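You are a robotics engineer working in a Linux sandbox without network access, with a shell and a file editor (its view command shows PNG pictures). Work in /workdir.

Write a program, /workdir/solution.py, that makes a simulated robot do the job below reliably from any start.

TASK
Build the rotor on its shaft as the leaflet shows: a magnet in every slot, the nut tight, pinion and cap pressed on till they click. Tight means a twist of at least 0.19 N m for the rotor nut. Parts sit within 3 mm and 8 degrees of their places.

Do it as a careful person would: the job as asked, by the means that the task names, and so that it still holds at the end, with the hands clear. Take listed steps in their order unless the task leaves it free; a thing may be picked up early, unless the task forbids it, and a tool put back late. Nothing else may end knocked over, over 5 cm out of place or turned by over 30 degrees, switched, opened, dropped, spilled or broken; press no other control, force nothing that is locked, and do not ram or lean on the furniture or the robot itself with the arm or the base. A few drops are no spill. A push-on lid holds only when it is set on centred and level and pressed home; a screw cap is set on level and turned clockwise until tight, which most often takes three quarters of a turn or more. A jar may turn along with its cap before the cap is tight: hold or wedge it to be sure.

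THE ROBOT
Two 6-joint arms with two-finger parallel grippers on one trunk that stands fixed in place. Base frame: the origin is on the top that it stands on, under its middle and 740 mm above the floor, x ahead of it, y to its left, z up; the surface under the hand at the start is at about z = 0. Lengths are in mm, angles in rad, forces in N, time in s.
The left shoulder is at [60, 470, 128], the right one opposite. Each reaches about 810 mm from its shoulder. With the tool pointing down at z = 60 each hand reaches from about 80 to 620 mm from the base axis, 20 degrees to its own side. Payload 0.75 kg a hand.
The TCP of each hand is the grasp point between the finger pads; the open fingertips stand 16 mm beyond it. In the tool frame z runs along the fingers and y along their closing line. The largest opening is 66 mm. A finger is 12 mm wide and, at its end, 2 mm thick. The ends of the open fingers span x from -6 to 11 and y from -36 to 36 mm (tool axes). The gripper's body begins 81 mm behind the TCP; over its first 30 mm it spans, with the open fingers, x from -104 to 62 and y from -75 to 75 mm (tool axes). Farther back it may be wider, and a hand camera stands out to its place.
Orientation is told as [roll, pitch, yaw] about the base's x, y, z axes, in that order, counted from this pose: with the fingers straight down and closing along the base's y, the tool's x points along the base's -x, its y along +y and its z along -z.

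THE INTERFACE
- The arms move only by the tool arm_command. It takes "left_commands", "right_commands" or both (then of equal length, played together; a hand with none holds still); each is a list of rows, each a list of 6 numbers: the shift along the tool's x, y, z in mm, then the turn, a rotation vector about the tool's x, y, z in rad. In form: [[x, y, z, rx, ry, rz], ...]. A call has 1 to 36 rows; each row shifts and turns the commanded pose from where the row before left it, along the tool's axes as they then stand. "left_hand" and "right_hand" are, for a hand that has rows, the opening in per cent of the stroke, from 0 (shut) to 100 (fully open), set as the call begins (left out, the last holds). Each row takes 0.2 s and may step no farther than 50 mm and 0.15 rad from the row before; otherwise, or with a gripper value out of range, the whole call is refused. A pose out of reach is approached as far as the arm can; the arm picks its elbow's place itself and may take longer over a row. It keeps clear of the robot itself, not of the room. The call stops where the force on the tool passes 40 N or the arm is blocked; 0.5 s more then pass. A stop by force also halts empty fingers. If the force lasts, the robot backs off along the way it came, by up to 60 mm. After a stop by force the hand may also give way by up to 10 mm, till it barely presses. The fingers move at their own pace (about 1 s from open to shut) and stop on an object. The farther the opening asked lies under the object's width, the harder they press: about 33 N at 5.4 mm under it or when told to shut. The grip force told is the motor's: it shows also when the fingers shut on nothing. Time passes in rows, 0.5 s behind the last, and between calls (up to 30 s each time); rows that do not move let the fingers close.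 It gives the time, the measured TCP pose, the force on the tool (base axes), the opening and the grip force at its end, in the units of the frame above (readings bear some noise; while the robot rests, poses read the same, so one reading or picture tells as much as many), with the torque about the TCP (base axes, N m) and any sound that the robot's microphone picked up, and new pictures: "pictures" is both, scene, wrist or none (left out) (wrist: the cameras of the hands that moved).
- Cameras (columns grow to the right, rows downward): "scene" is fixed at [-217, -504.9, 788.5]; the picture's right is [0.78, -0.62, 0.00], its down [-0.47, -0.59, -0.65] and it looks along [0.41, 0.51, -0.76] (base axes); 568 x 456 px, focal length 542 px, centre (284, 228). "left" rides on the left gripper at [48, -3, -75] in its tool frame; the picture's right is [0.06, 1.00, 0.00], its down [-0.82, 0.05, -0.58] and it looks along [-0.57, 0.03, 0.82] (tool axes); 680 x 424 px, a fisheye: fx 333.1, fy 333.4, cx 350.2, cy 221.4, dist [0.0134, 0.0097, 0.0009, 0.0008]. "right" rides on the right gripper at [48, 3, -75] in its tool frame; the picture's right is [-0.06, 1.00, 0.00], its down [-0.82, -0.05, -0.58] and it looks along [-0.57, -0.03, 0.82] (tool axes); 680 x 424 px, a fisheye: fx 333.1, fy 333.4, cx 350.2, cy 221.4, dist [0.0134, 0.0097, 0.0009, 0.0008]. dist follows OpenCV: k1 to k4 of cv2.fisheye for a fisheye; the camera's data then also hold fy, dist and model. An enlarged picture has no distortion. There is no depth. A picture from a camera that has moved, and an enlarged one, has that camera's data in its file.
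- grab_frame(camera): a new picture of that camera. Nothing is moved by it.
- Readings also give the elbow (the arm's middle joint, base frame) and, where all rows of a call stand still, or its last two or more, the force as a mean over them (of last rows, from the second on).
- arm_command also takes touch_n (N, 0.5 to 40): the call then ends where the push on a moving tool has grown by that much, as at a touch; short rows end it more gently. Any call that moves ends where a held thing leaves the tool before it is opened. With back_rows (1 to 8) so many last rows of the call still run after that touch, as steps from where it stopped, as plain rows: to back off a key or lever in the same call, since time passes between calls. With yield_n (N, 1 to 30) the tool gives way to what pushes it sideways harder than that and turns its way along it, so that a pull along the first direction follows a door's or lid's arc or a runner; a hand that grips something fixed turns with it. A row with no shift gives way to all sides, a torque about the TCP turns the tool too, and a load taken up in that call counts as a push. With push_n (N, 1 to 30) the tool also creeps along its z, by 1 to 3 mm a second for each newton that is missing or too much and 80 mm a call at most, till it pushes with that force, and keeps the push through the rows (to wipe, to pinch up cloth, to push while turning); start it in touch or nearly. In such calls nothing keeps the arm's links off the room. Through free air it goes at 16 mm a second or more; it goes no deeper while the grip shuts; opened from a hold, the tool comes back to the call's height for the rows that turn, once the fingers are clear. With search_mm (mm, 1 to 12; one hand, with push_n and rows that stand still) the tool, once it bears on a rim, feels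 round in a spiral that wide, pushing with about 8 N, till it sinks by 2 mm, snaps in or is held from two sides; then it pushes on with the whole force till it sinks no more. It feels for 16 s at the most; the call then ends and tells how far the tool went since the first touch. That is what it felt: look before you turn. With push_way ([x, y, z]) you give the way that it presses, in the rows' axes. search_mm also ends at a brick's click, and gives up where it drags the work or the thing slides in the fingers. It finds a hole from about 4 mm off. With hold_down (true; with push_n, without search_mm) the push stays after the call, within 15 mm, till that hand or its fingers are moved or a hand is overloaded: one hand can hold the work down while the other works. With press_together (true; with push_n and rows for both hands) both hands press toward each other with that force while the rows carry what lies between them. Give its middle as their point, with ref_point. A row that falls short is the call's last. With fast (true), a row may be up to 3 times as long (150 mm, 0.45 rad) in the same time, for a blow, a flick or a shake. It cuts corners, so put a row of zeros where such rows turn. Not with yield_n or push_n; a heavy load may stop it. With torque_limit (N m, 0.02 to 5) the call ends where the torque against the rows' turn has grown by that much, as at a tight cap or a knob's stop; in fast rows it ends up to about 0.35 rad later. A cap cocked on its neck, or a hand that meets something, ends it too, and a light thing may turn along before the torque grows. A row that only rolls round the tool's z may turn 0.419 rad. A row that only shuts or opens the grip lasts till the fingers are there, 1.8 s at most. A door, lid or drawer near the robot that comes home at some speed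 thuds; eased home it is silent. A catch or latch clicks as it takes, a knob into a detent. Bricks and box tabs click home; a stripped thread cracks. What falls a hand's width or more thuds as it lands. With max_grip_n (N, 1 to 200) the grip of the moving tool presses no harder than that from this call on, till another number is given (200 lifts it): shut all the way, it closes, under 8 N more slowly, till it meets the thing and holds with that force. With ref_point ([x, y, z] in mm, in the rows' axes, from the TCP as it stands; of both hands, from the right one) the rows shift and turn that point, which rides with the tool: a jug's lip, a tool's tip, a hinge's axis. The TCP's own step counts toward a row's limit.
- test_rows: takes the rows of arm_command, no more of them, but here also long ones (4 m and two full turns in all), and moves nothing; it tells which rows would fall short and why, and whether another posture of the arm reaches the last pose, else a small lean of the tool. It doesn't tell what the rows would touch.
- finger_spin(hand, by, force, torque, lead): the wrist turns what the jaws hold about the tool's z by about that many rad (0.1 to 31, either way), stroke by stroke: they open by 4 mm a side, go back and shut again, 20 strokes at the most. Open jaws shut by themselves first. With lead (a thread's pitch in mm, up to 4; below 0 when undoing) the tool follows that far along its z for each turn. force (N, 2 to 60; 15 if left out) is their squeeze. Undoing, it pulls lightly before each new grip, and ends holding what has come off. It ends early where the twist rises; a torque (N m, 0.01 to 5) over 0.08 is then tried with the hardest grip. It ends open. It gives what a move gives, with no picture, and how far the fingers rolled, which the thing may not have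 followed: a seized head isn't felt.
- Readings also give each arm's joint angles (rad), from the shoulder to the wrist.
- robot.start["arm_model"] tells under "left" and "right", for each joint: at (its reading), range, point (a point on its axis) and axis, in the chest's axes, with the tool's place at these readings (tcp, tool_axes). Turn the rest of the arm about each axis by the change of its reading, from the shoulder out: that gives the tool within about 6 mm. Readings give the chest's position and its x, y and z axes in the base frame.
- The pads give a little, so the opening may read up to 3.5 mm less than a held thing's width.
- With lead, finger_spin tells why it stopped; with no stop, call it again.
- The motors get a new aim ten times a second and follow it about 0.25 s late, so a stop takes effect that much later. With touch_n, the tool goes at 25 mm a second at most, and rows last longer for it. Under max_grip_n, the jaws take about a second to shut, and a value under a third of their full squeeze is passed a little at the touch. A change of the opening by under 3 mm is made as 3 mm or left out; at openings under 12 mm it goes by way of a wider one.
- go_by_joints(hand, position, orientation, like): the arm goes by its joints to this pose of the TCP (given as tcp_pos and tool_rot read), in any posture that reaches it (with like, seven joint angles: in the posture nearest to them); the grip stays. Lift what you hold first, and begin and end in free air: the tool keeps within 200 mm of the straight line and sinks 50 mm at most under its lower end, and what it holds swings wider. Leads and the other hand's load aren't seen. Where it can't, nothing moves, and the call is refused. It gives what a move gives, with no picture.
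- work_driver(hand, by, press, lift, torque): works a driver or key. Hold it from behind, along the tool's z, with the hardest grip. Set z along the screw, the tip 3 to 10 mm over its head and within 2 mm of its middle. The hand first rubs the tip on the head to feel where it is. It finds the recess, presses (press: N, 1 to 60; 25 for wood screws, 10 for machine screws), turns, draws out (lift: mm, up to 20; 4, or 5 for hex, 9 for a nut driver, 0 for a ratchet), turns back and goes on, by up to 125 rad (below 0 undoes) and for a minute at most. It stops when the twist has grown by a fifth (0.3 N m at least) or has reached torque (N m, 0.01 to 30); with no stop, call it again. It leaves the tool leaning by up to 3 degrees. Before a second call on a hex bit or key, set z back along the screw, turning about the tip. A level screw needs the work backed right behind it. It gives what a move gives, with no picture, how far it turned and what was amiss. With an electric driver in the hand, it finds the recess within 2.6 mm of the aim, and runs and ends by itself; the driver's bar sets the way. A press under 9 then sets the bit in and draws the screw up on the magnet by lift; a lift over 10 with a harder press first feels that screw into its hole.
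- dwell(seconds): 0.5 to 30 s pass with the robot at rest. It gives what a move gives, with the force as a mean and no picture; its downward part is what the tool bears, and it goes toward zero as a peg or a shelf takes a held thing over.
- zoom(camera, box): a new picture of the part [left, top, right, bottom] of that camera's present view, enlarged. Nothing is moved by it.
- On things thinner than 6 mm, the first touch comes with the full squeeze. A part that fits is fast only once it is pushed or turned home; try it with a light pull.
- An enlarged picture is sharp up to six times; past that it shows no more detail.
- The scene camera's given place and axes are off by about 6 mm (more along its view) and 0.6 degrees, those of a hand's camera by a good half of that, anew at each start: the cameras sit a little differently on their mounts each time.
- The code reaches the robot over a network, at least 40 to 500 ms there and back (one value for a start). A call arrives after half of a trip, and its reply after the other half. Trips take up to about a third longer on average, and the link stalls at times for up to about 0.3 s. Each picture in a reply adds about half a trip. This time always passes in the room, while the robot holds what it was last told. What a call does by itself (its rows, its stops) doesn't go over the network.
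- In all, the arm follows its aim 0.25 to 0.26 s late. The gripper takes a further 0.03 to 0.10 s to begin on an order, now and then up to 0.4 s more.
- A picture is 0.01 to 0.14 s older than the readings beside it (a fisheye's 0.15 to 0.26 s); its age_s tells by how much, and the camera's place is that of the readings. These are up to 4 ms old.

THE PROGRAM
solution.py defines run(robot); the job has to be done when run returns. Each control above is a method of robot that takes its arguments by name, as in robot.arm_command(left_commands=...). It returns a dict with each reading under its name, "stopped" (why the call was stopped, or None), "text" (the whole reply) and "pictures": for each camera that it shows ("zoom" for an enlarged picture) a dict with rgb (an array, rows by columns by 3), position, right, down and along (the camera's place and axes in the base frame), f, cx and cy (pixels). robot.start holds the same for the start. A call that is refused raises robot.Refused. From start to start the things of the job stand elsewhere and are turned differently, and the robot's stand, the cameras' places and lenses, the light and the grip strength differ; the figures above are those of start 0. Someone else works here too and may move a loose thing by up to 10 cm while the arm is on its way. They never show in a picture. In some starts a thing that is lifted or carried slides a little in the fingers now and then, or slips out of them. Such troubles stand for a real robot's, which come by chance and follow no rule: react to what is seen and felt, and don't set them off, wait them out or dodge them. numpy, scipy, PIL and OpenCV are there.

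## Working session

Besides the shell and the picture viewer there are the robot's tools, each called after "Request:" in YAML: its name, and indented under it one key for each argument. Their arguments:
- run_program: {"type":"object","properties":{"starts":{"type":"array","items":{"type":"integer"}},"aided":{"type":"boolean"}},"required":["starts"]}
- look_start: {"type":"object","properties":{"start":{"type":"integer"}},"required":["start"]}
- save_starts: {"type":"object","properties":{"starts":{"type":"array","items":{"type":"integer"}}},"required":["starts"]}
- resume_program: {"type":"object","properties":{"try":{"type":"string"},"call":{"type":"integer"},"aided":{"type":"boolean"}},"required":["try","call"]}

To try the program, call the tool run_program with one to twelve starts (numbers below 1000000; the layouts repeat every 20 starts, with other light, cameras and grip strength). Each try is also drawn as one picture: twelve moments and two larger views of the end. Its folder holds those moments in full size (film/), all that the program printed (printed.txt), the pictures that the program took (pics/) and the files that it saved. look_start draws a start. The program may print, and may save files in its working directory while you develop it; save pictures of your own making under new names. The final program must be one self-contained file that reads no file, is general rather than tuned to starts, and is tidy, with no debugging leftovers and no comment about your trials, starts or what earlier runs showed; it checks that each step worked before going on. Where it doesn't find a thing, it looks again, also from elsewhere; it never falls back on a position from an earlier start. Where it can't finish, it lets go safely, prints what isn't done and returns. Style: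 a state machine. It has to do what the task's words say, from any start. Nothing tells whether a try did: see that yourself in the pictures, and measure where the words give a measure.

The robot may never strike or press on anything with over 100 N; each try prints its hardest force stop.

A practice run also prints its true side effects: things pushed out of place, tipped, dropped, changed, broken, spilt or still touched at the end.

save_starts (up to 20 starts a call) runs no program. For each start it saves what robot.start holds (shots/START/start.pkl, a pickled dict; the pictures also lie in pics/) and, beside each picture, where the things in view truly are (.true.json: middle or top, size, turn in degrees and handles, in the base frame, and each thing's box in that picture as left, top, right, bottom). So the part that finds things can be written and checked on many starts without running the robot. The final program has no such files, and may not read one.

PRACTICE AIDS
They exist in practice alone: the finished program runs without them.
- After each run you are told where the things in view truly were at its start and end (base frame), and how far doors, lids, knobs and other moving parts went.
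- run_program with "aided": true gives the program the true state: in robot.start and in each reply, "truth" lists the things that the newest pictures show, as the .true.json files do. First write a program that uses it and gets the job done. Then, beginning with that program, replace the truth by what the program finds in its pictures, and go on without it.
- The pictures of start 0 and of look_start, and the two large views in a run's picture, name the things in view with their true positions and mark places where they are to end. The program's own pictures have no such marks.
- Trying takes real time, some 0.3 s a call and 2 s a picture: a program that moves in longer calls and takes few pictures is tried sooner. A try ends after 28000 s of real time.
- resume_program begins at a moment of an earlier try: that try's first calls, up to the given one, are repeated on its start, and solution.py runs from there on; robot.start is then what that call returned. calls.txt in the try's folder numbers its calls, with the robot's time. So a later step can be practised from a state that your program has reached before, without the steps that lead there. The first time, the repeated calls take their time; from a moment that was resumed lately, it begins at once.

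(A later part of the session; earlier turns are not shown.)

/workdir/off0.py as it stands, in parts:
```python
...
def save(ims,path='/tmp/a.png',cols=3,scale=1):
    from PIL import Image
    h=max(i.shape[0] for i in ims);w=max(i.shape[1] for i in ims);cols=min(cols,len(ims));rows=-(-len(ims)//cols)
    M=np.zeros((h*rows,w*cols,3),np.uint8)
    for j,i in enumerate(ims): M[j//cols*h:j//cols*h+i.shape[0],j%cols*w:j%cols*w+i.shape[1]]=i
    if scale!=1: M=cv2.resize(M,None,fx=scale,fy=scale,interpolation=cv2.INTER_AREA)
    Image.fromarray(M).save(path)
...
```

View /tmp/a.png

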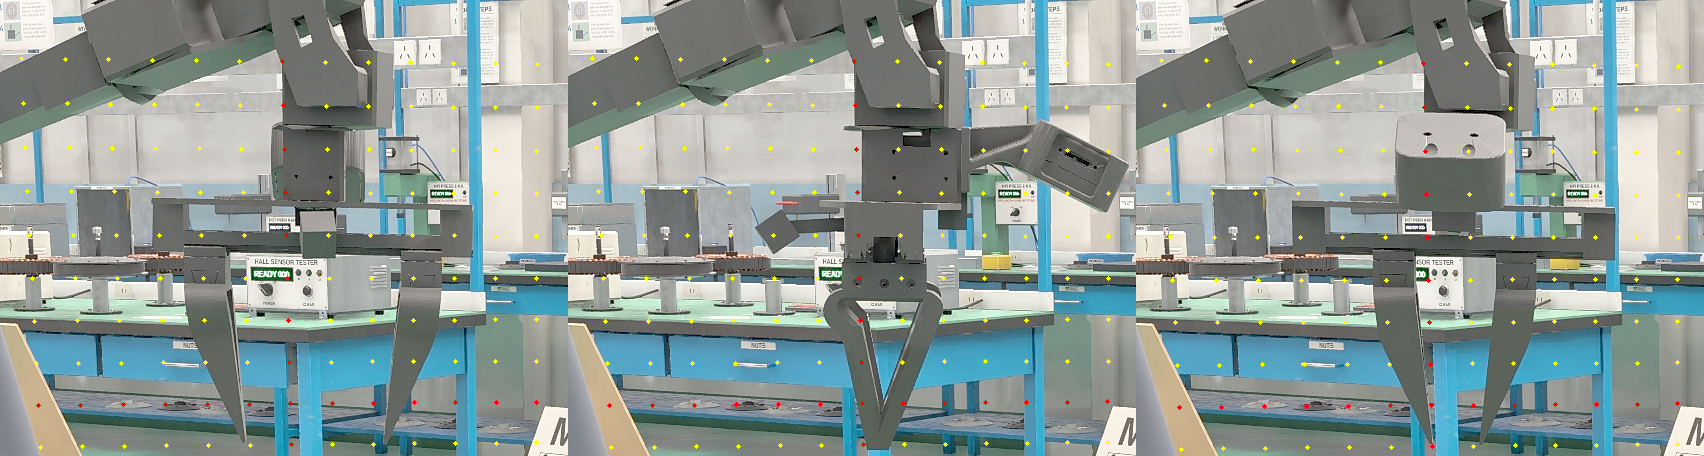

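```bash
cd /workdir && ls && cat src/a_geom.py && cat kin0.py
```

```text
__pycache__
kin0.py
lib0.py
mont.py
off0.py
pics
plotq.py
runs
shots
solution.py
src
start0
import cv2
import numpy as np
from scipy.spatial.transform import Rotation


# ---------------------------------------------------------------- frames

def rot(vector):
    return Rotation.from_rotvec(vector).as_matrix()


def rotvec(matrix):
    return Rotation.from_matrix(matrix).as_rotvec()


def frame(position=(0, 0, 0), rotation=None):
    pose = np.eye(4)
    pose[:3, 3] = position
    if rotation is not None:
        pose[:3, :3] = rotation
    return pose


def upright(x, y, z, yaw=0.0):
    return frame((x, y, z), rot([0, 0, yaw]))


def inv(pose):
    return frame(-pose[:3, :3].T @ pose[:3, 3], pose[:3, :3].T)


def apply(pose, points):
    return np.asarray(points, float) @ pose[:3, :3].T + pose[:3, 3]


def nudge(twist):
    """The pose that shifts by twist[:3] and turns by twist[3:]."""
    return frame(twist[:3], rot(twist[3:]))


def between(a, b):
    """Pose b in the axes of pose a, as shift and rotation vector."""
    step = inv(a) @ b
    return np.r_[step[:3, 3], rotvec(step[:3, :3])]


def wrap(angle, period=2 * np.pi):
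    return (angle + period / 2) % period - period / 2


def yaw_of(pose):
    return np.arctan2(pose[1, 0] - pose[0, 1], pose[0, 0] + pose[1, 1])


def tilt_of(pose):
    return np.arccos(np.clip(pose[2, 2], -1, 1))


def norm(vector):
    return float(np.linalg.norm(vector))
import numpy as np
from scipy.spatial.transform import Rotation as Rot
from lib0 import rpy2R
class Kin:
    def __init__(s,start,side):
        m=start['arm_model'][side]; idx=[0,1,3,4,5,6]
        s.q0=np.array(m['at'])[idx]; s.pt=np.array(m['point'])[idx]+np.array([0,0,128.]); s.ax=np.array(m['axis'])[idx]
        s.ax/=np.linalg.norm(s.ax,axis=1)[:,None]
        s.p0=np.array(m['tcp'])+np.array([0,0,128.]); s.R0=Rot.from_matrix(np.array(m['tool_axes']).T).as_matrix()
    def fk(s,q,jac=False):
        R=np.eye(3);t=np.zeros(3);A=[];P=[]
        for i in range(6):
            A.append(R@s.ax[i]);P.append(R@s.pt[i]+t)
            Ri=Rot.from_rotvec(s.ax[i]*(q[i]-s.q0[i])).as_matrix()
            t=R@(s.pt[i]-Ri@s.pt[i])+t; R=R@Ri
        p=R@s.p0+t; Rt=R@s.R0
        if not jac: return p,Rt
        A=np.array(A);P=np.array(P)
        return p,Rt,np.vstack([np.cross(A,p-P).T,A.T])
    def ik(s,p,R,q):
        q=np.array(q,float)
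        for _ in range(30):
            pp,RR,J=s.fk(q,True)
            e=np.r_[p-pp,Rot.from_matrix(R@RR.T).as_rotvec()]
            dq=np.linalg.solve(J,e); q+=dq*min(1,0.5/np.abs(dq).max()) if np.abs(dq).max()>0 else 0
            if np.abs(dq).max()<1e-7: break
        return q
```

```bash
cd /workdir && cat lib0.py && cat off0.py && cat solution.py && ls runs runs/009*
```

```text
import numpy as np, pickle, cv2
from scipy.spatial.transform import Rotation as Rot
np.set_printoptions(suppress=True, precision=3, linewidth=200)
R0=np.diag([-1.,1,-1])
def rpy2R(r): return Rot.from_euler('xyz',r).as_matrix()@R0
def R2rpy(R): return Rot.from_matrix(R@R0).as_euler('xyz')
class Log:
    def __init__(s,robot): s.robot=robot; s.L=[('start',{},robot.start)]; s.last=dict(robot.start)
    def call(s,name,**k):
        r=getattr(s.robot,name)(**k); s.L.append((name,k,r)); 
        s.last.update({a:b for a,b in r.items() if a.startswith(('left','right','clock'))}); return r
    def save(s): pickle.dump(s.L,open('log.pkl','wb'))
class Arm:
    def __init__(s,log,side):
        s.log=log; s.side=side; s.p,s.R=s.meas()
    def meas(s):
        l=s.log.last; return np.array(l[s.side+'_tcp_pos']), rpy2R(l[s.side+'_tool_rot'])
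    def rows(s,p,R,step=30,rstep=0.12,n=None):
        d=np.array(p)-s.p; rv=Rot.from_matrix(s.R.T@R).as_rotvec()
        n=n or int(max(1,np.ceil(np.linalg.norm(d)/step),np.ceil(np.linalg.norm(rv)/rstep)))
        rows=[];Rk=s.R
        for i in range(n):
            rows.append([float(x) for x in list(Rk.T@d/n)+list(rv/n)]); Rk=Rk@Rot.from_rotvec(rv/n).as_matrix()
        return rows
    def go(s,p,R=None,hand=None,step=30,hold=0,n=None,**k):
        R=s.R if R is None else R
        rows=s.rows(p,R,step,n=n)+[[0]*6]*hold
        a={s.side+'_commands':rows}
        if hand is not None: a[s.side+'_hand']=hand
        r=s.log.call('arm_command',**a,**k)
        s.p,s.R=np.array(p,float),R
        s.show(r); return r
    def show(s,r):
        mp,mR=s.meas()
        print(f"#{len(s.log.L)-1} t={r['clock']} cmd",s.p,'meas-cmd',mp-s.p,'rot',np.degrees(Rot.from_matrix(mR@s.R.T).as_rotvec()).round(2),'F',r[s.side+'_wrist_force'],'w',r[s.side+'_width'],r['stopped'] or '')
def backproj(p,uv,z):
    d=p['along']+p['right']*(uv[0]-p['cx'])/p['f']+p['down']*(uv[1]-p['cy'])/p['f']
    return p['position']+d*(z-p['position'][2])/d[2]
def fish(p,X):
    d=np.array(X)-p['position']; x,y,z=d@p['right'],d@p['down'],d@p['along']
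    r=np.hypot(x,y); th=np.arctan2(r,z); k=p['dist']; td=th*(1+k[0]*th**2+k[1]*th**4+k[2]*th**6+k[3]*th**8)
    return np.array([p['cx']+p['f']*td*x/r,p['cy']+p['fy']*td*y/r]), np.linalg.norm(d)
def zoom_at(L,side,p,X,rad):
    uv,d=fish(p,X); h=max(57,p['f']*rad/d)
    uv=np.clip(uv,h,[680-h,424-h])
    return L.call('zoom',camera=side,box=[int(uv[0]-h),int(uv[1]-h),int(uv[0]+h),int(uv[1]+h)])
# offline dims estimation helper
import pickle,sys
sys.path.insert(0,'/workdir/src')
from a_geom import *
from scipy.optimize import least_squares
np.set_printoptions(suppress=True, precision=3, linewidth=200)
class Pic:
    def __init__(s,d):
        s.rgb=d['rgb']; s.f=d['f']; s.c=np.array([d['cx'],d['cy']])-0.5
        s.pose=frame(d['position'],Rotation.from_matrix(np.column_stack([d['right'],d['down'],d['along']])).as_matrix())
        s.img=cv2.GaussianBlur(s.rgb.astype(np.float32),(0,0),0.8)
    def project(s,X): return s.c+s.f*X[...,:2]/X[...,2:]
def circ(r,z,n=60,c=(0,0),a0=0,a1=2*np.pi):
    a=a0+(a1-a0)*(np.arange(n)+.5)/n
    return np.c_[c[0]+r*np.cos(a),c[1]+r*np.sin(a),np.full(n,z)],np.c_[-np.sin(a),np.cos(a),np.zeros(n)]
def seg(a,b,n=8):
    a=np.array(a,float);b=np.array(b,float);t=0.1+0.8*(np.arange(n)+.5)/n
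    return a+t[:,None]*(b-a),np.tile((b-a)/np.linalg.norm(b-a),(n,1))
def poly(pts,z,n=8,closed=True):
    pts=[(*p,z) for p in pts]; m=len(pts)
    L=[seg(pts[i],pts[(i+1)%m],n) for i in range(m if closed else m-1)]
    return np.vstack([l[0] for l in L]),np.vstack([l[1] for l in L])
def sil(r,z0,z1,eye,n=10):
    a=np.arctan2(eye[1],eye[0]); d=np.arccos(min(1,r/np.hypot(*eye[:2])))
    L=[seg((r*np.cos(a+s*d),r*np.sin(a+s*d),z0),(r*np.cos(a+s*d),r*np.sin(a+s*d),z1),n) for s in(-1,1)]
    return np.vstack([l[0] for l in L]),np.vstack([l[1] for l in L])
def hidden(P,eye,cyl):
    h=np.zeros(len(P),bool); D=eye-P
    for r,z0,z1 in cyl:
        t0=np.maximum((z0-P[:,2])/D[:,2],0); t1=(z1-0.05-P[:,2])/D[:,2]
        t=np.clip(-(P[:,:2]*D[:,:2]).sum(1)/(D[:,:2]**2).sum(1),t0,np.maximum(t0,t1))
        h|=(t1>t0)&(np.linalg.norm(P[:,:2]+t[:,None]*D[:,:2],axis=1)<r-0.1)
    return h
def search(pic,T,P,Tn,reach):
    uv=pic.project(apply(T,P)); d=pic.project(apply(T,P+0.1*Tn))-uv; d/=np.linalg.norm(d,axis=1)[:,None]+1e-12
    n=np.c_[-d[:,1],d[:,0]]; st=np.arange(-reach-2,reach+2.01,0.5)
    prof=0
    for k in(-1,0,1):
        xy=(uv[:,None]+st[None,:,None]*n[:,None]+k*d[:,None]).astype(np.float32)
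        prof=prof+cv2.remap(pic.img,xy[...,0],xy[...,1],cv2.INTER_LINEAR,borderMode=cv2.BORDER_REPLICATE)/3
    g=np.linalg.norm(prof[:,3:]-prof[:,:-3],axis=2); s=(st[3:]+st[:-3])/2
    pk=(g[:,1:-1]>=g[:,:-2])&(g[:,1:-1]>g[:,2:])
    sc=np.where(pk,np.sqrt(g[:,1:-1])*np.exp(-0.5*(s[1:-1]/reach)**2*2),0); i=sc.argmax(1)+1; r=np.arange(len(P))
    a,b,c=g[r,i-1],g[r,i],g[r,i+1]; off=s[i]+0.25*(a-c)/np.minimum(a-2*b+c,-1e-6)
    H,W=pic.img.shape[:2]
    ok=(sc.max(1)>0)&(b>4)&(uv>3).all(1)&(uv<[W-3,H-3]).all(1)
    return uv+off[:,None]*n,n,ok
def fitdims(pics,Ts,model,dims,free,reaches=(12,8,5,3,2,2),posew=None,verbose=True):
    dims=dict(dims); Ts=[T.copy() for T in Ts]
    for it,reach in enumerate(reaches):
        fr=free if it>0 else []
        C=[]
        for pic,T in zip(pics,Ts):
            eye=inv(T)[:3,3]; E,cyl=model(dims,eye); P=np.vstack([e[0] for e in E.values()]);Tn=np.vstack([e[1] for e in E.values()])
            q,n,ok=search(pic,T,P,Tn,reach); ok&=~hidden(P,eye,cyl); C.append((q,n,ok,eye))
        def res(x,full=False):
            d=dict(dims); d.update(zip(fr,x[:len(fr)])); out=[]
            for j,(pic,T,(q,n,ok,eye)) in enumerate(zip(pics,Ts,C)):
                tw=x[len(fr)+6*j:len(fr)+6*j+6]; T2=T@nudge(tw)
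                E,_=model(d,eye); P=np.vstack([e[0] for e in E.values()])
                r=((pic.project(apply(T2,P))-q)*n).sum(1)
                if full: out.append((r,ok,np.concatenate([[k]*len(e[0]) for k,e in E.items()]))); continue
                out+= [r[ok],tw*(posew if posew is not None else np.array([.01]*3+[.5]*3))]
            if full: return out
            out.append((x[:len(fr)]-[dims[k] for k in fr])*0.3)
            return np.concatenate(out)
        x0=np.r_[[dims[k] for k in fr],np.zeros(6*len(pics))]
        S=least_squares(res,x0,loss='cauchy',f_scale=max(0.4,reach/5),x_scale=np.r_[[1]*len(fr),([1]*3+[.01]*3)*len(pics)],max_nfev=25)
        full=res(S.x,True)
        dims.update(zip(fr,S.x[:len(fr)])); Ts=[T@nudge(S.x[len(fr)+6*j:len(fr)+6*j+6]) for j,T in enumerate(Ts)]
    if verbose:
        print({k:round(float(dims[k]),3) for k in free})
        r=np.concatenate([f[0][f[1]] for f in full]); nm=np.concatenate([f[2][f[1]] for f in full])
        print({str(k):(int((nm==k).sum()),round(float(np.median(np.abs(r[nm==k]))),2)) for k in dict.fromkeys(nm)})
    return Ts,dims
def draw(pic,T,model,dims,scale=1):
    im=cv2.resize(pic.rgb,None,fx=scale,fy=scale,interpolation=cv2.INTER_CUBIC); eye=inv(T)[:3,3]; E,cyl=model(dims,eye); P=np.vstack([e[0] for e in E.values()])
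    P=P[~hidden(P,eye,cyl)]
    for u in (pic.project(apply(T,P))+.5)*scale-.5: cv2.circle(im,tuple(np.round(u*16).astype(int).tolist()),20,(255,0,255),-1,cv2.LINE_AA,4)
    return im
def save(ims,path='/tmp/a.png',cols=3,scale=1):
    from PIL import Image
    h=max(i.shape[0] for i in ims);w=max(i.shape[1] for i in ims);cols=min(cols,len(ims));rows=-(-len(ims)//cols)
    M=np.zeros((h*rows,w*cols,3),np.uint8)
    for j,i in enumerate(ims): M[j//cols*h:j//cols*h+i.shape[0],j%cols*w:j%cols*w+i.shape[1]]=i
    if scale!=1: M=cv2.resize(M,None,fx=scale,fy=scale,interpolation=cv2.INTER_AREA)
    Image.fromarray(M).save(path)
def pnp(pic,obj,uv,T0):
    f=lambda x:np.r_[(pic.project(apply(T0@nudge(x),obj))-uv).ravel(),x[3:]*3]
    return T0@nudge(least_squares(f,np.zeros(6)).x)
def shift_to(pic,T,X,uv):
    Xc=apply(T,X); r=np.r_[(np.array(uv)-pic.c)/pic.f,1]; r*=np.linalg.norm(Xc)/np.linalg.norm(r)
    return frame(rotation=rot(np.cross(Xc,r)/np.linalg.norm(Xc)**2))@T
import sys,os; sys.path.insert(0,'/workdir')
from lib0 import *; from kin0 import Kin
def run(robot):
    so=sys.stdout; sys.stdout=open('out.txt','w')
    L=Log(robot); A=Arm(L,'left')
    p=robot.start['pictures']['scene']
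    P=np.array([200,60,300.]); A.go([250,250,320],rpy2R([0,0,0])); 
    d=P-p['position']; az=np.arctan2(d[1],d[0])
    for yaw,hand in ((az,100),(az-np.pi/2,100),(az-np.pi,35)):
        A.go(P,rpy2R([0,0,yaw]),hand=hand,hold=4)
        d=P+[0,0,80]-p['position']; z=d@p['along']; u=p['cx']+p['f']*(d@p['right'])/z; v=p['cy']+p['f']*(d@p['down'])/z
        L.call('zoom',camera='scene',box=[int(u-75),int(v-60),int(u+75),int(v+60)])
    A.go([200,100,250],rpy2R([0,0,-np.pi/2]),hand=100)
    for z in (20,60,160,250):
      for yaw in (0,-45,-90,-135,-180,-225,90,45):
        R=rpy2R([0,0,np.radians(yaw)]); rows=[]
        dy=np.radians(yaw+90); rows.append([0,0,0,0,0,-dy])
        rows.append(list(R.T@(np.array([0,220,z])-A.p))+[0,0,0])
        rows+= [list(R.T@[0,-6,0])+[0,0,0]]*33
        r=L.call('test_rows',left_commands=[[float(x) for x in q] for q in rows]); print(z,yaw,r['text'][:330].replace('\n',' '))
    L.save(); sys.stdout.close(); sys.stdout=so
runs:
002_start14
003_start14
004_start14
005_start14
006_start14
007_start14
008_start14
009_start13

runs/009_start13:
calls.txt
film
film.png
log.pkl
out.txt
pics
printed.txt
solution.py
```

View /workdir/start0/pics/000_scene.png

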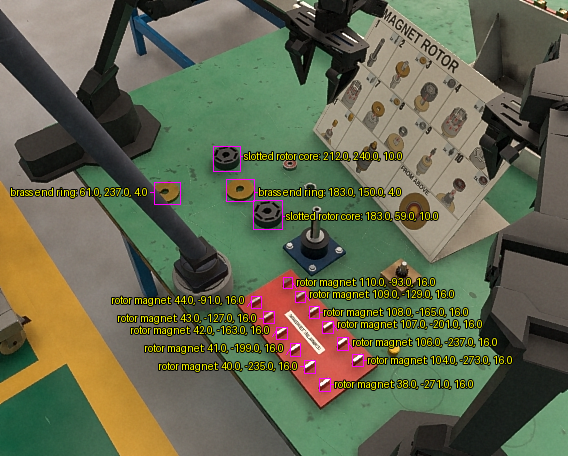

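```bash
cd /workdir && cat mont.py && python3 mont.py /tmp/a.png 4 0.75 shots/{1,2,3,4,5,6,7,8,9,10,11,12}/pics/*scene.png 2>&1 | tail -1; ls shots/1 shots/1/pics; python3 -c "
import pickle
s=pickle.load(open('shots/1/start.pkl','rb'))
print(s.keys()); print({k:(v if k!='rgb' else v.shape) for k,v in s['pictures']['left'].items()})
print(s['arm_model']['left'])
"
```

```text
import sys
from PIL import Image
def mont(files,out,cols=2,scale=1.0):
    ims=[Image.open(f).convert('RGB') for f in files]
    if scale!=1: ims=[i.resize((int(i.width*scale),int(i.height*scale)),Image.LANCZOS) for i in ims]
    w=max(i.width for i in ims);h=max(i.height for i in ims)
    rows=(len(ims)+cols-1)//cols
    M=Image.new('RGB',(w*cols,h*rows))
    for j,i in enumerate(ims): M.paste(i,((j%cols)*w,(j//cols)*h))
    M.save(out)
if __name__=='__main__':
    mont(sys.argv[4:],sys.argv[1],int(sys.argv[2]),float(sys.argv[3]))
shots/1:
pics
start.pkl

shots/1/pics:
000_left.json
000_left.png
000_left.true.json
000_right.json
000_right.png
000_right.true.json
000_scene.json
000_scene.png
000_scene.true.json
dict_keys(['stopped', 'text', 'clock', 'left_tcp_pos', 'left_tool_rot', 'left_wrist_force', 'left_ft_torque', 'left_width', 'left_gripper_force', 'left_joint angles', 'left_elbow', 'right_tcp_pos', 'right_tool_rot', 'right_wrist_force', 'right_ft_torque', 'right_width', 'right_gripper_force', 'right_joint angles', 'right_elbow', 'chest position', 'chest axes', 'pictures', 'arm_model'])
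{'position': array([232.1,  79.3, 357. ]), 'right': array([-0.0573,  0.9983,  0.0127]), 'down': array([0.8201, 0.0398, 0.5708]), 'along': array([ 0.5693,  0.0432, -0.821 ]), 'f': 333.1, 'cx': 350.2, 'cy': 221.4, 'fy': 333.4, 'dist': array([0.0134, 0.0097, 0.0009, 0.0008]), 'model': 'fisheye', 'age_s': 0.226, 'rgb': (424, 680, 3)}
{'at': [1.05749, 0.36303, 0.0, 0.88558, 0.0007, 1.90625, 1.0561], 'range': [[-3.05433, 3.05433], [-1.81514, 1.22173], [0.0, 0.0], [0.03491, 3.10669], [-3.05433, 3.05433], [-1.8326, 2.19911], [-3.05433, 3.05433]], 'point': [[60.0, 470.0, -48.0], [60.0, 470.0, 0.0], [60.0, 470.0, 0.0], [139.6, 328.7, 259.3], [232.8, 163.4, 322.7], [279.3, 80.8, 354.4], [278.6, 82.0, 249.6]], 'axis': [[0.0, 0.0, -1.0], [0.8712, 0.491, 0.0], [0.0, 0.0, 0.0], [0.8712, 0.491, 0.0], [-0.4657, 0.8263, -0.3167], [0.8713, 0.4908, -0.0006], [0.007, -0.0111, 0.9999]], 'slides': [False, False, False, False, False, False, False], 'tcp': [278.0, 83.0, 154.6], 'tool_axes': [[-1.0, 0.0009, 0.0062], [0.001, 0.9999, 0.0111], [-0.0062, 0.0111, -0.9999]]}
```

View /tmp/a.png

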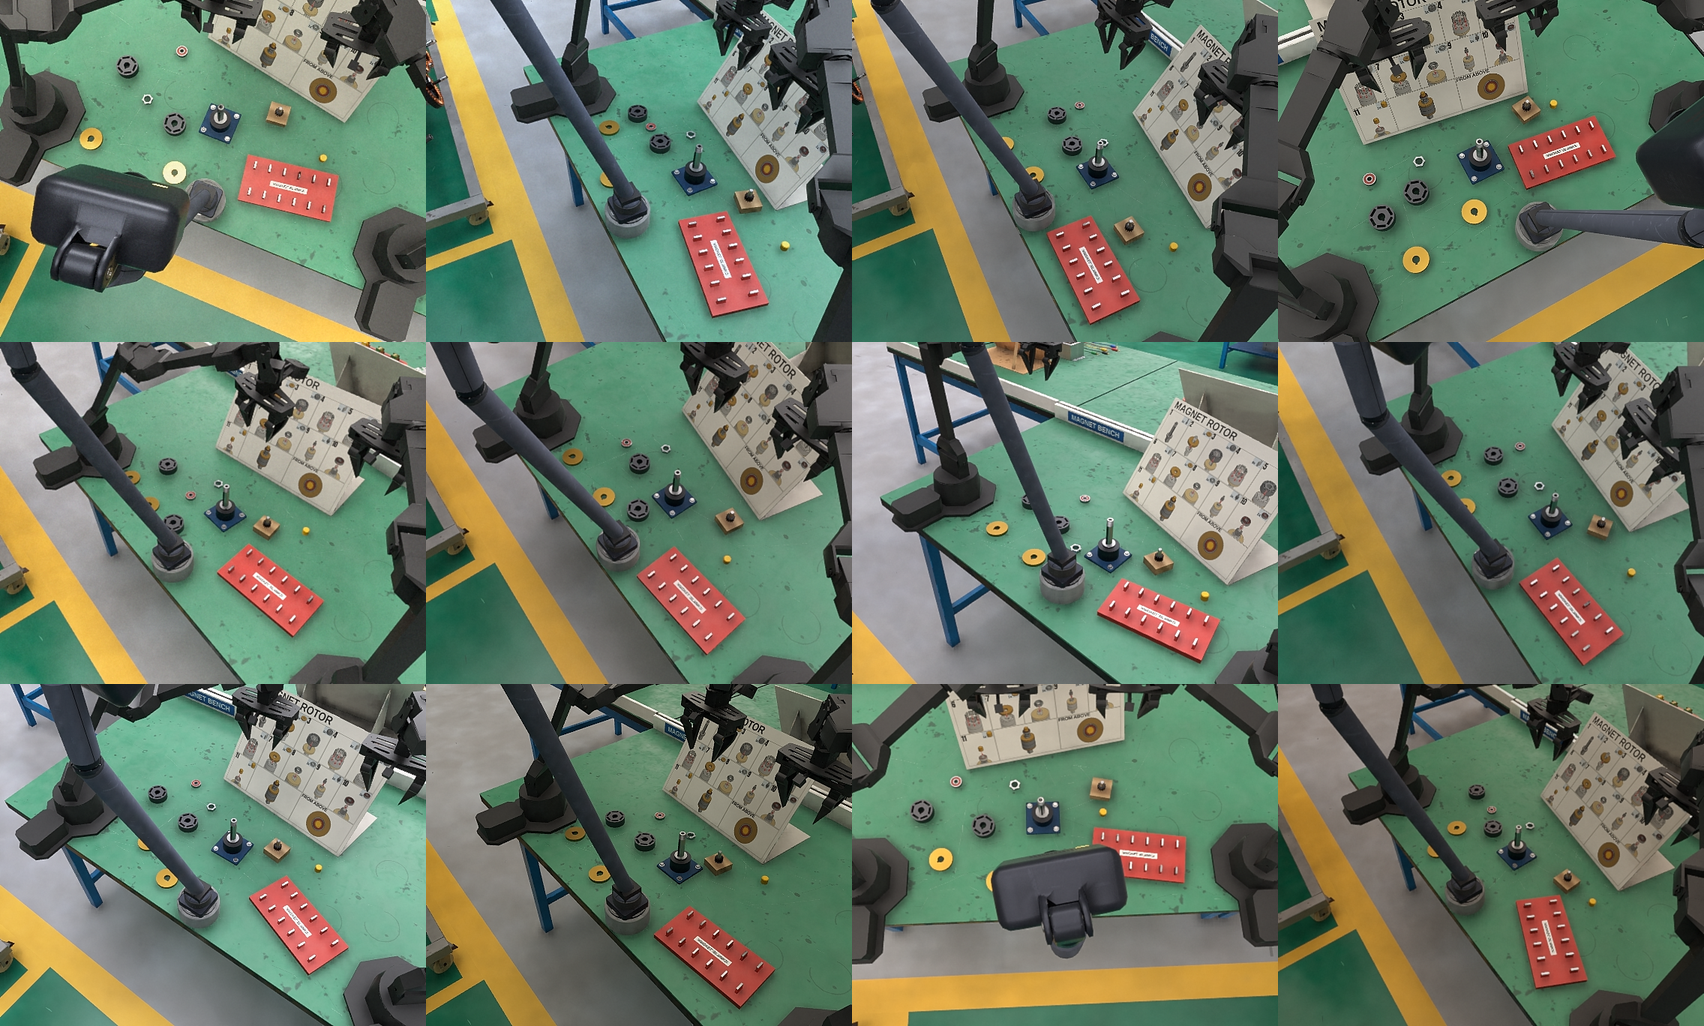

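```bash
cd /workdir && ls runs/005_start14/pics runs/004_start14/pics | head -80; python3 - <<'E'
import pickle
for r in ('004','005'):
    L=pickle.load(open(f'runs/{r}_start14/log.pkl','rb'))
    for i,(n,k,rep) in enumerate(L):
        if rep.get('pictures'): print(r,i,n,list(rep['pictures']),end='; ')
    print()
E
```

```text
runs/004_start14/pics:
000_left.json
000_left.png
000_right.json
000_right.png
000_scene.json
000_scene.png
003_left.json
003_left.png
005_zoom.json
005_zoom.png
007_left.json
007_left.png
008_zoom.json
008_zoom.png
011_left.json
011_left.png
012_zoom.json
012_zoom.png
014_left.json
014_left.png
015_zoom.json
015_zoom.png
019_left.json
019_left.png
020_zoom.json
020_zoom.png
023_left.json
023_left.png
024_zoom.json
024_zoom.png
026_left.json
026_left.png
028_zoom.json
028_zoom.png
030_left.json
030_left.png
031_zoom.json
031_zoom.png
034_left.json
034_left.png
035_zoom.json
035_zoom.png
037_left.json
037_left.png
038_zoom.json
038_zoom.png
041_left.json
041_left.png
042_zoom.json
042_zoom.png
048_right.json
048_right.png
049_zoom.json
049_zoom.png
052_right.json
052_right.png
053_zoom.json
053_zoom.png
055_right.json
055_right.png
057_zoom.json
057_zoom.png
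059_right.json
059_right.png
060_zoom.json
060_zoom.png
063_right.json
063_right.png
064_zoom.json
064_zoom.png
067_right.json
067_right.png
068_zoom.json
068_zoom.png
071_right.json
071_right.png
072_zoom.json
072_zoom.png
074_right.json
004 0 start ['scene', 'right', 'left']; 004 3 arm_command ['left']; 004 4 zoom ['zoom']; 004 6 arm_command ['left']; 004 7 zoom ['zoom']; 004 9 arm_command ['left']; 004 10 zoom ['zoom']; 004 12 arm_command ['left']; 004 13 zoom ['zoom']; 004 16 arm_command ['left']; 004 17 zoom ['zoom']; 004 19 arm_command ['left']; 004 20 zoom ['zoom']; 004 22 arm_command ['left']; 004 23 zoom ['zoom']; 004 25 arm_command ['left']; 004 26 zoom ['zoom']; 004 28 arm_command ['left']; 004 29 zoom ['zoom']; 004 31 arm_command ['left']; 004 32 zoom ['zoom']; 004 34 arm_command ['left']; 004 35 zoom ['zoom']; 004 40 arm_command ['right']; 004 41 zoom ['zoom']; 004 43 arm_command ['right']; 004 44 zoom ['zoom']; 004 46 arm_command ['right']; 004 47 zoom ['zoom']; 004 49 arm_command ['right']; 004 50 zoom ['zoom']; 004 52 arm_command ['right']; 004 53 zoom ['zoom']; 004 56 arm_command ['right']; 004 57 zoom ['zoom']; 004 59 arm_command ['right']; 004 60 zoom ['zoom']; 004 62 arm_command ['right']; 004 63 zoom ['zoom']; 004 65 arm_command ['right']; 004 66 zoom ['zoom']; 
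005 0 start ['scene', 'right', 'left']; 005 3 arm_command ['left']; 005 4 zoom ['zoom']; 005 7 arm_command ['left']; 005 8 zoom ['zoom']; 005 12 arm_command ['left']; 005 13 zoom ['zoom']; 005 16 arm_command ['left']; 005 17 zoom ['zoom']; 005 23 arm_command ['right']; 005 24 zoom ['zoom']; 005 27 arm_command ['right']; 005 28 zoom ['zoom']; 005 31 arm_command ['right']; 005 32 zoom ['zoom']; 
```

```bash
cd /workdir && python3 - <<'E'
import pickle,cv2
from off0 import save
L=pickle.load(open('runs/004_start14/log.pkl','rb'))
ims=[list(L[i][2]['pictures'].values())[0]['rgb'] for i in (4,7,10,13,17,23,41,44,50)]
save(ims,'/tmp/a.png',3,0.75)
ims=[list(L[i][2]['pictures'].values())[0]['rgb'] for i in (9,16,49,52)]
save(ims,'/tmp/b.png',2,1)
E
```

```text
(no output)
```

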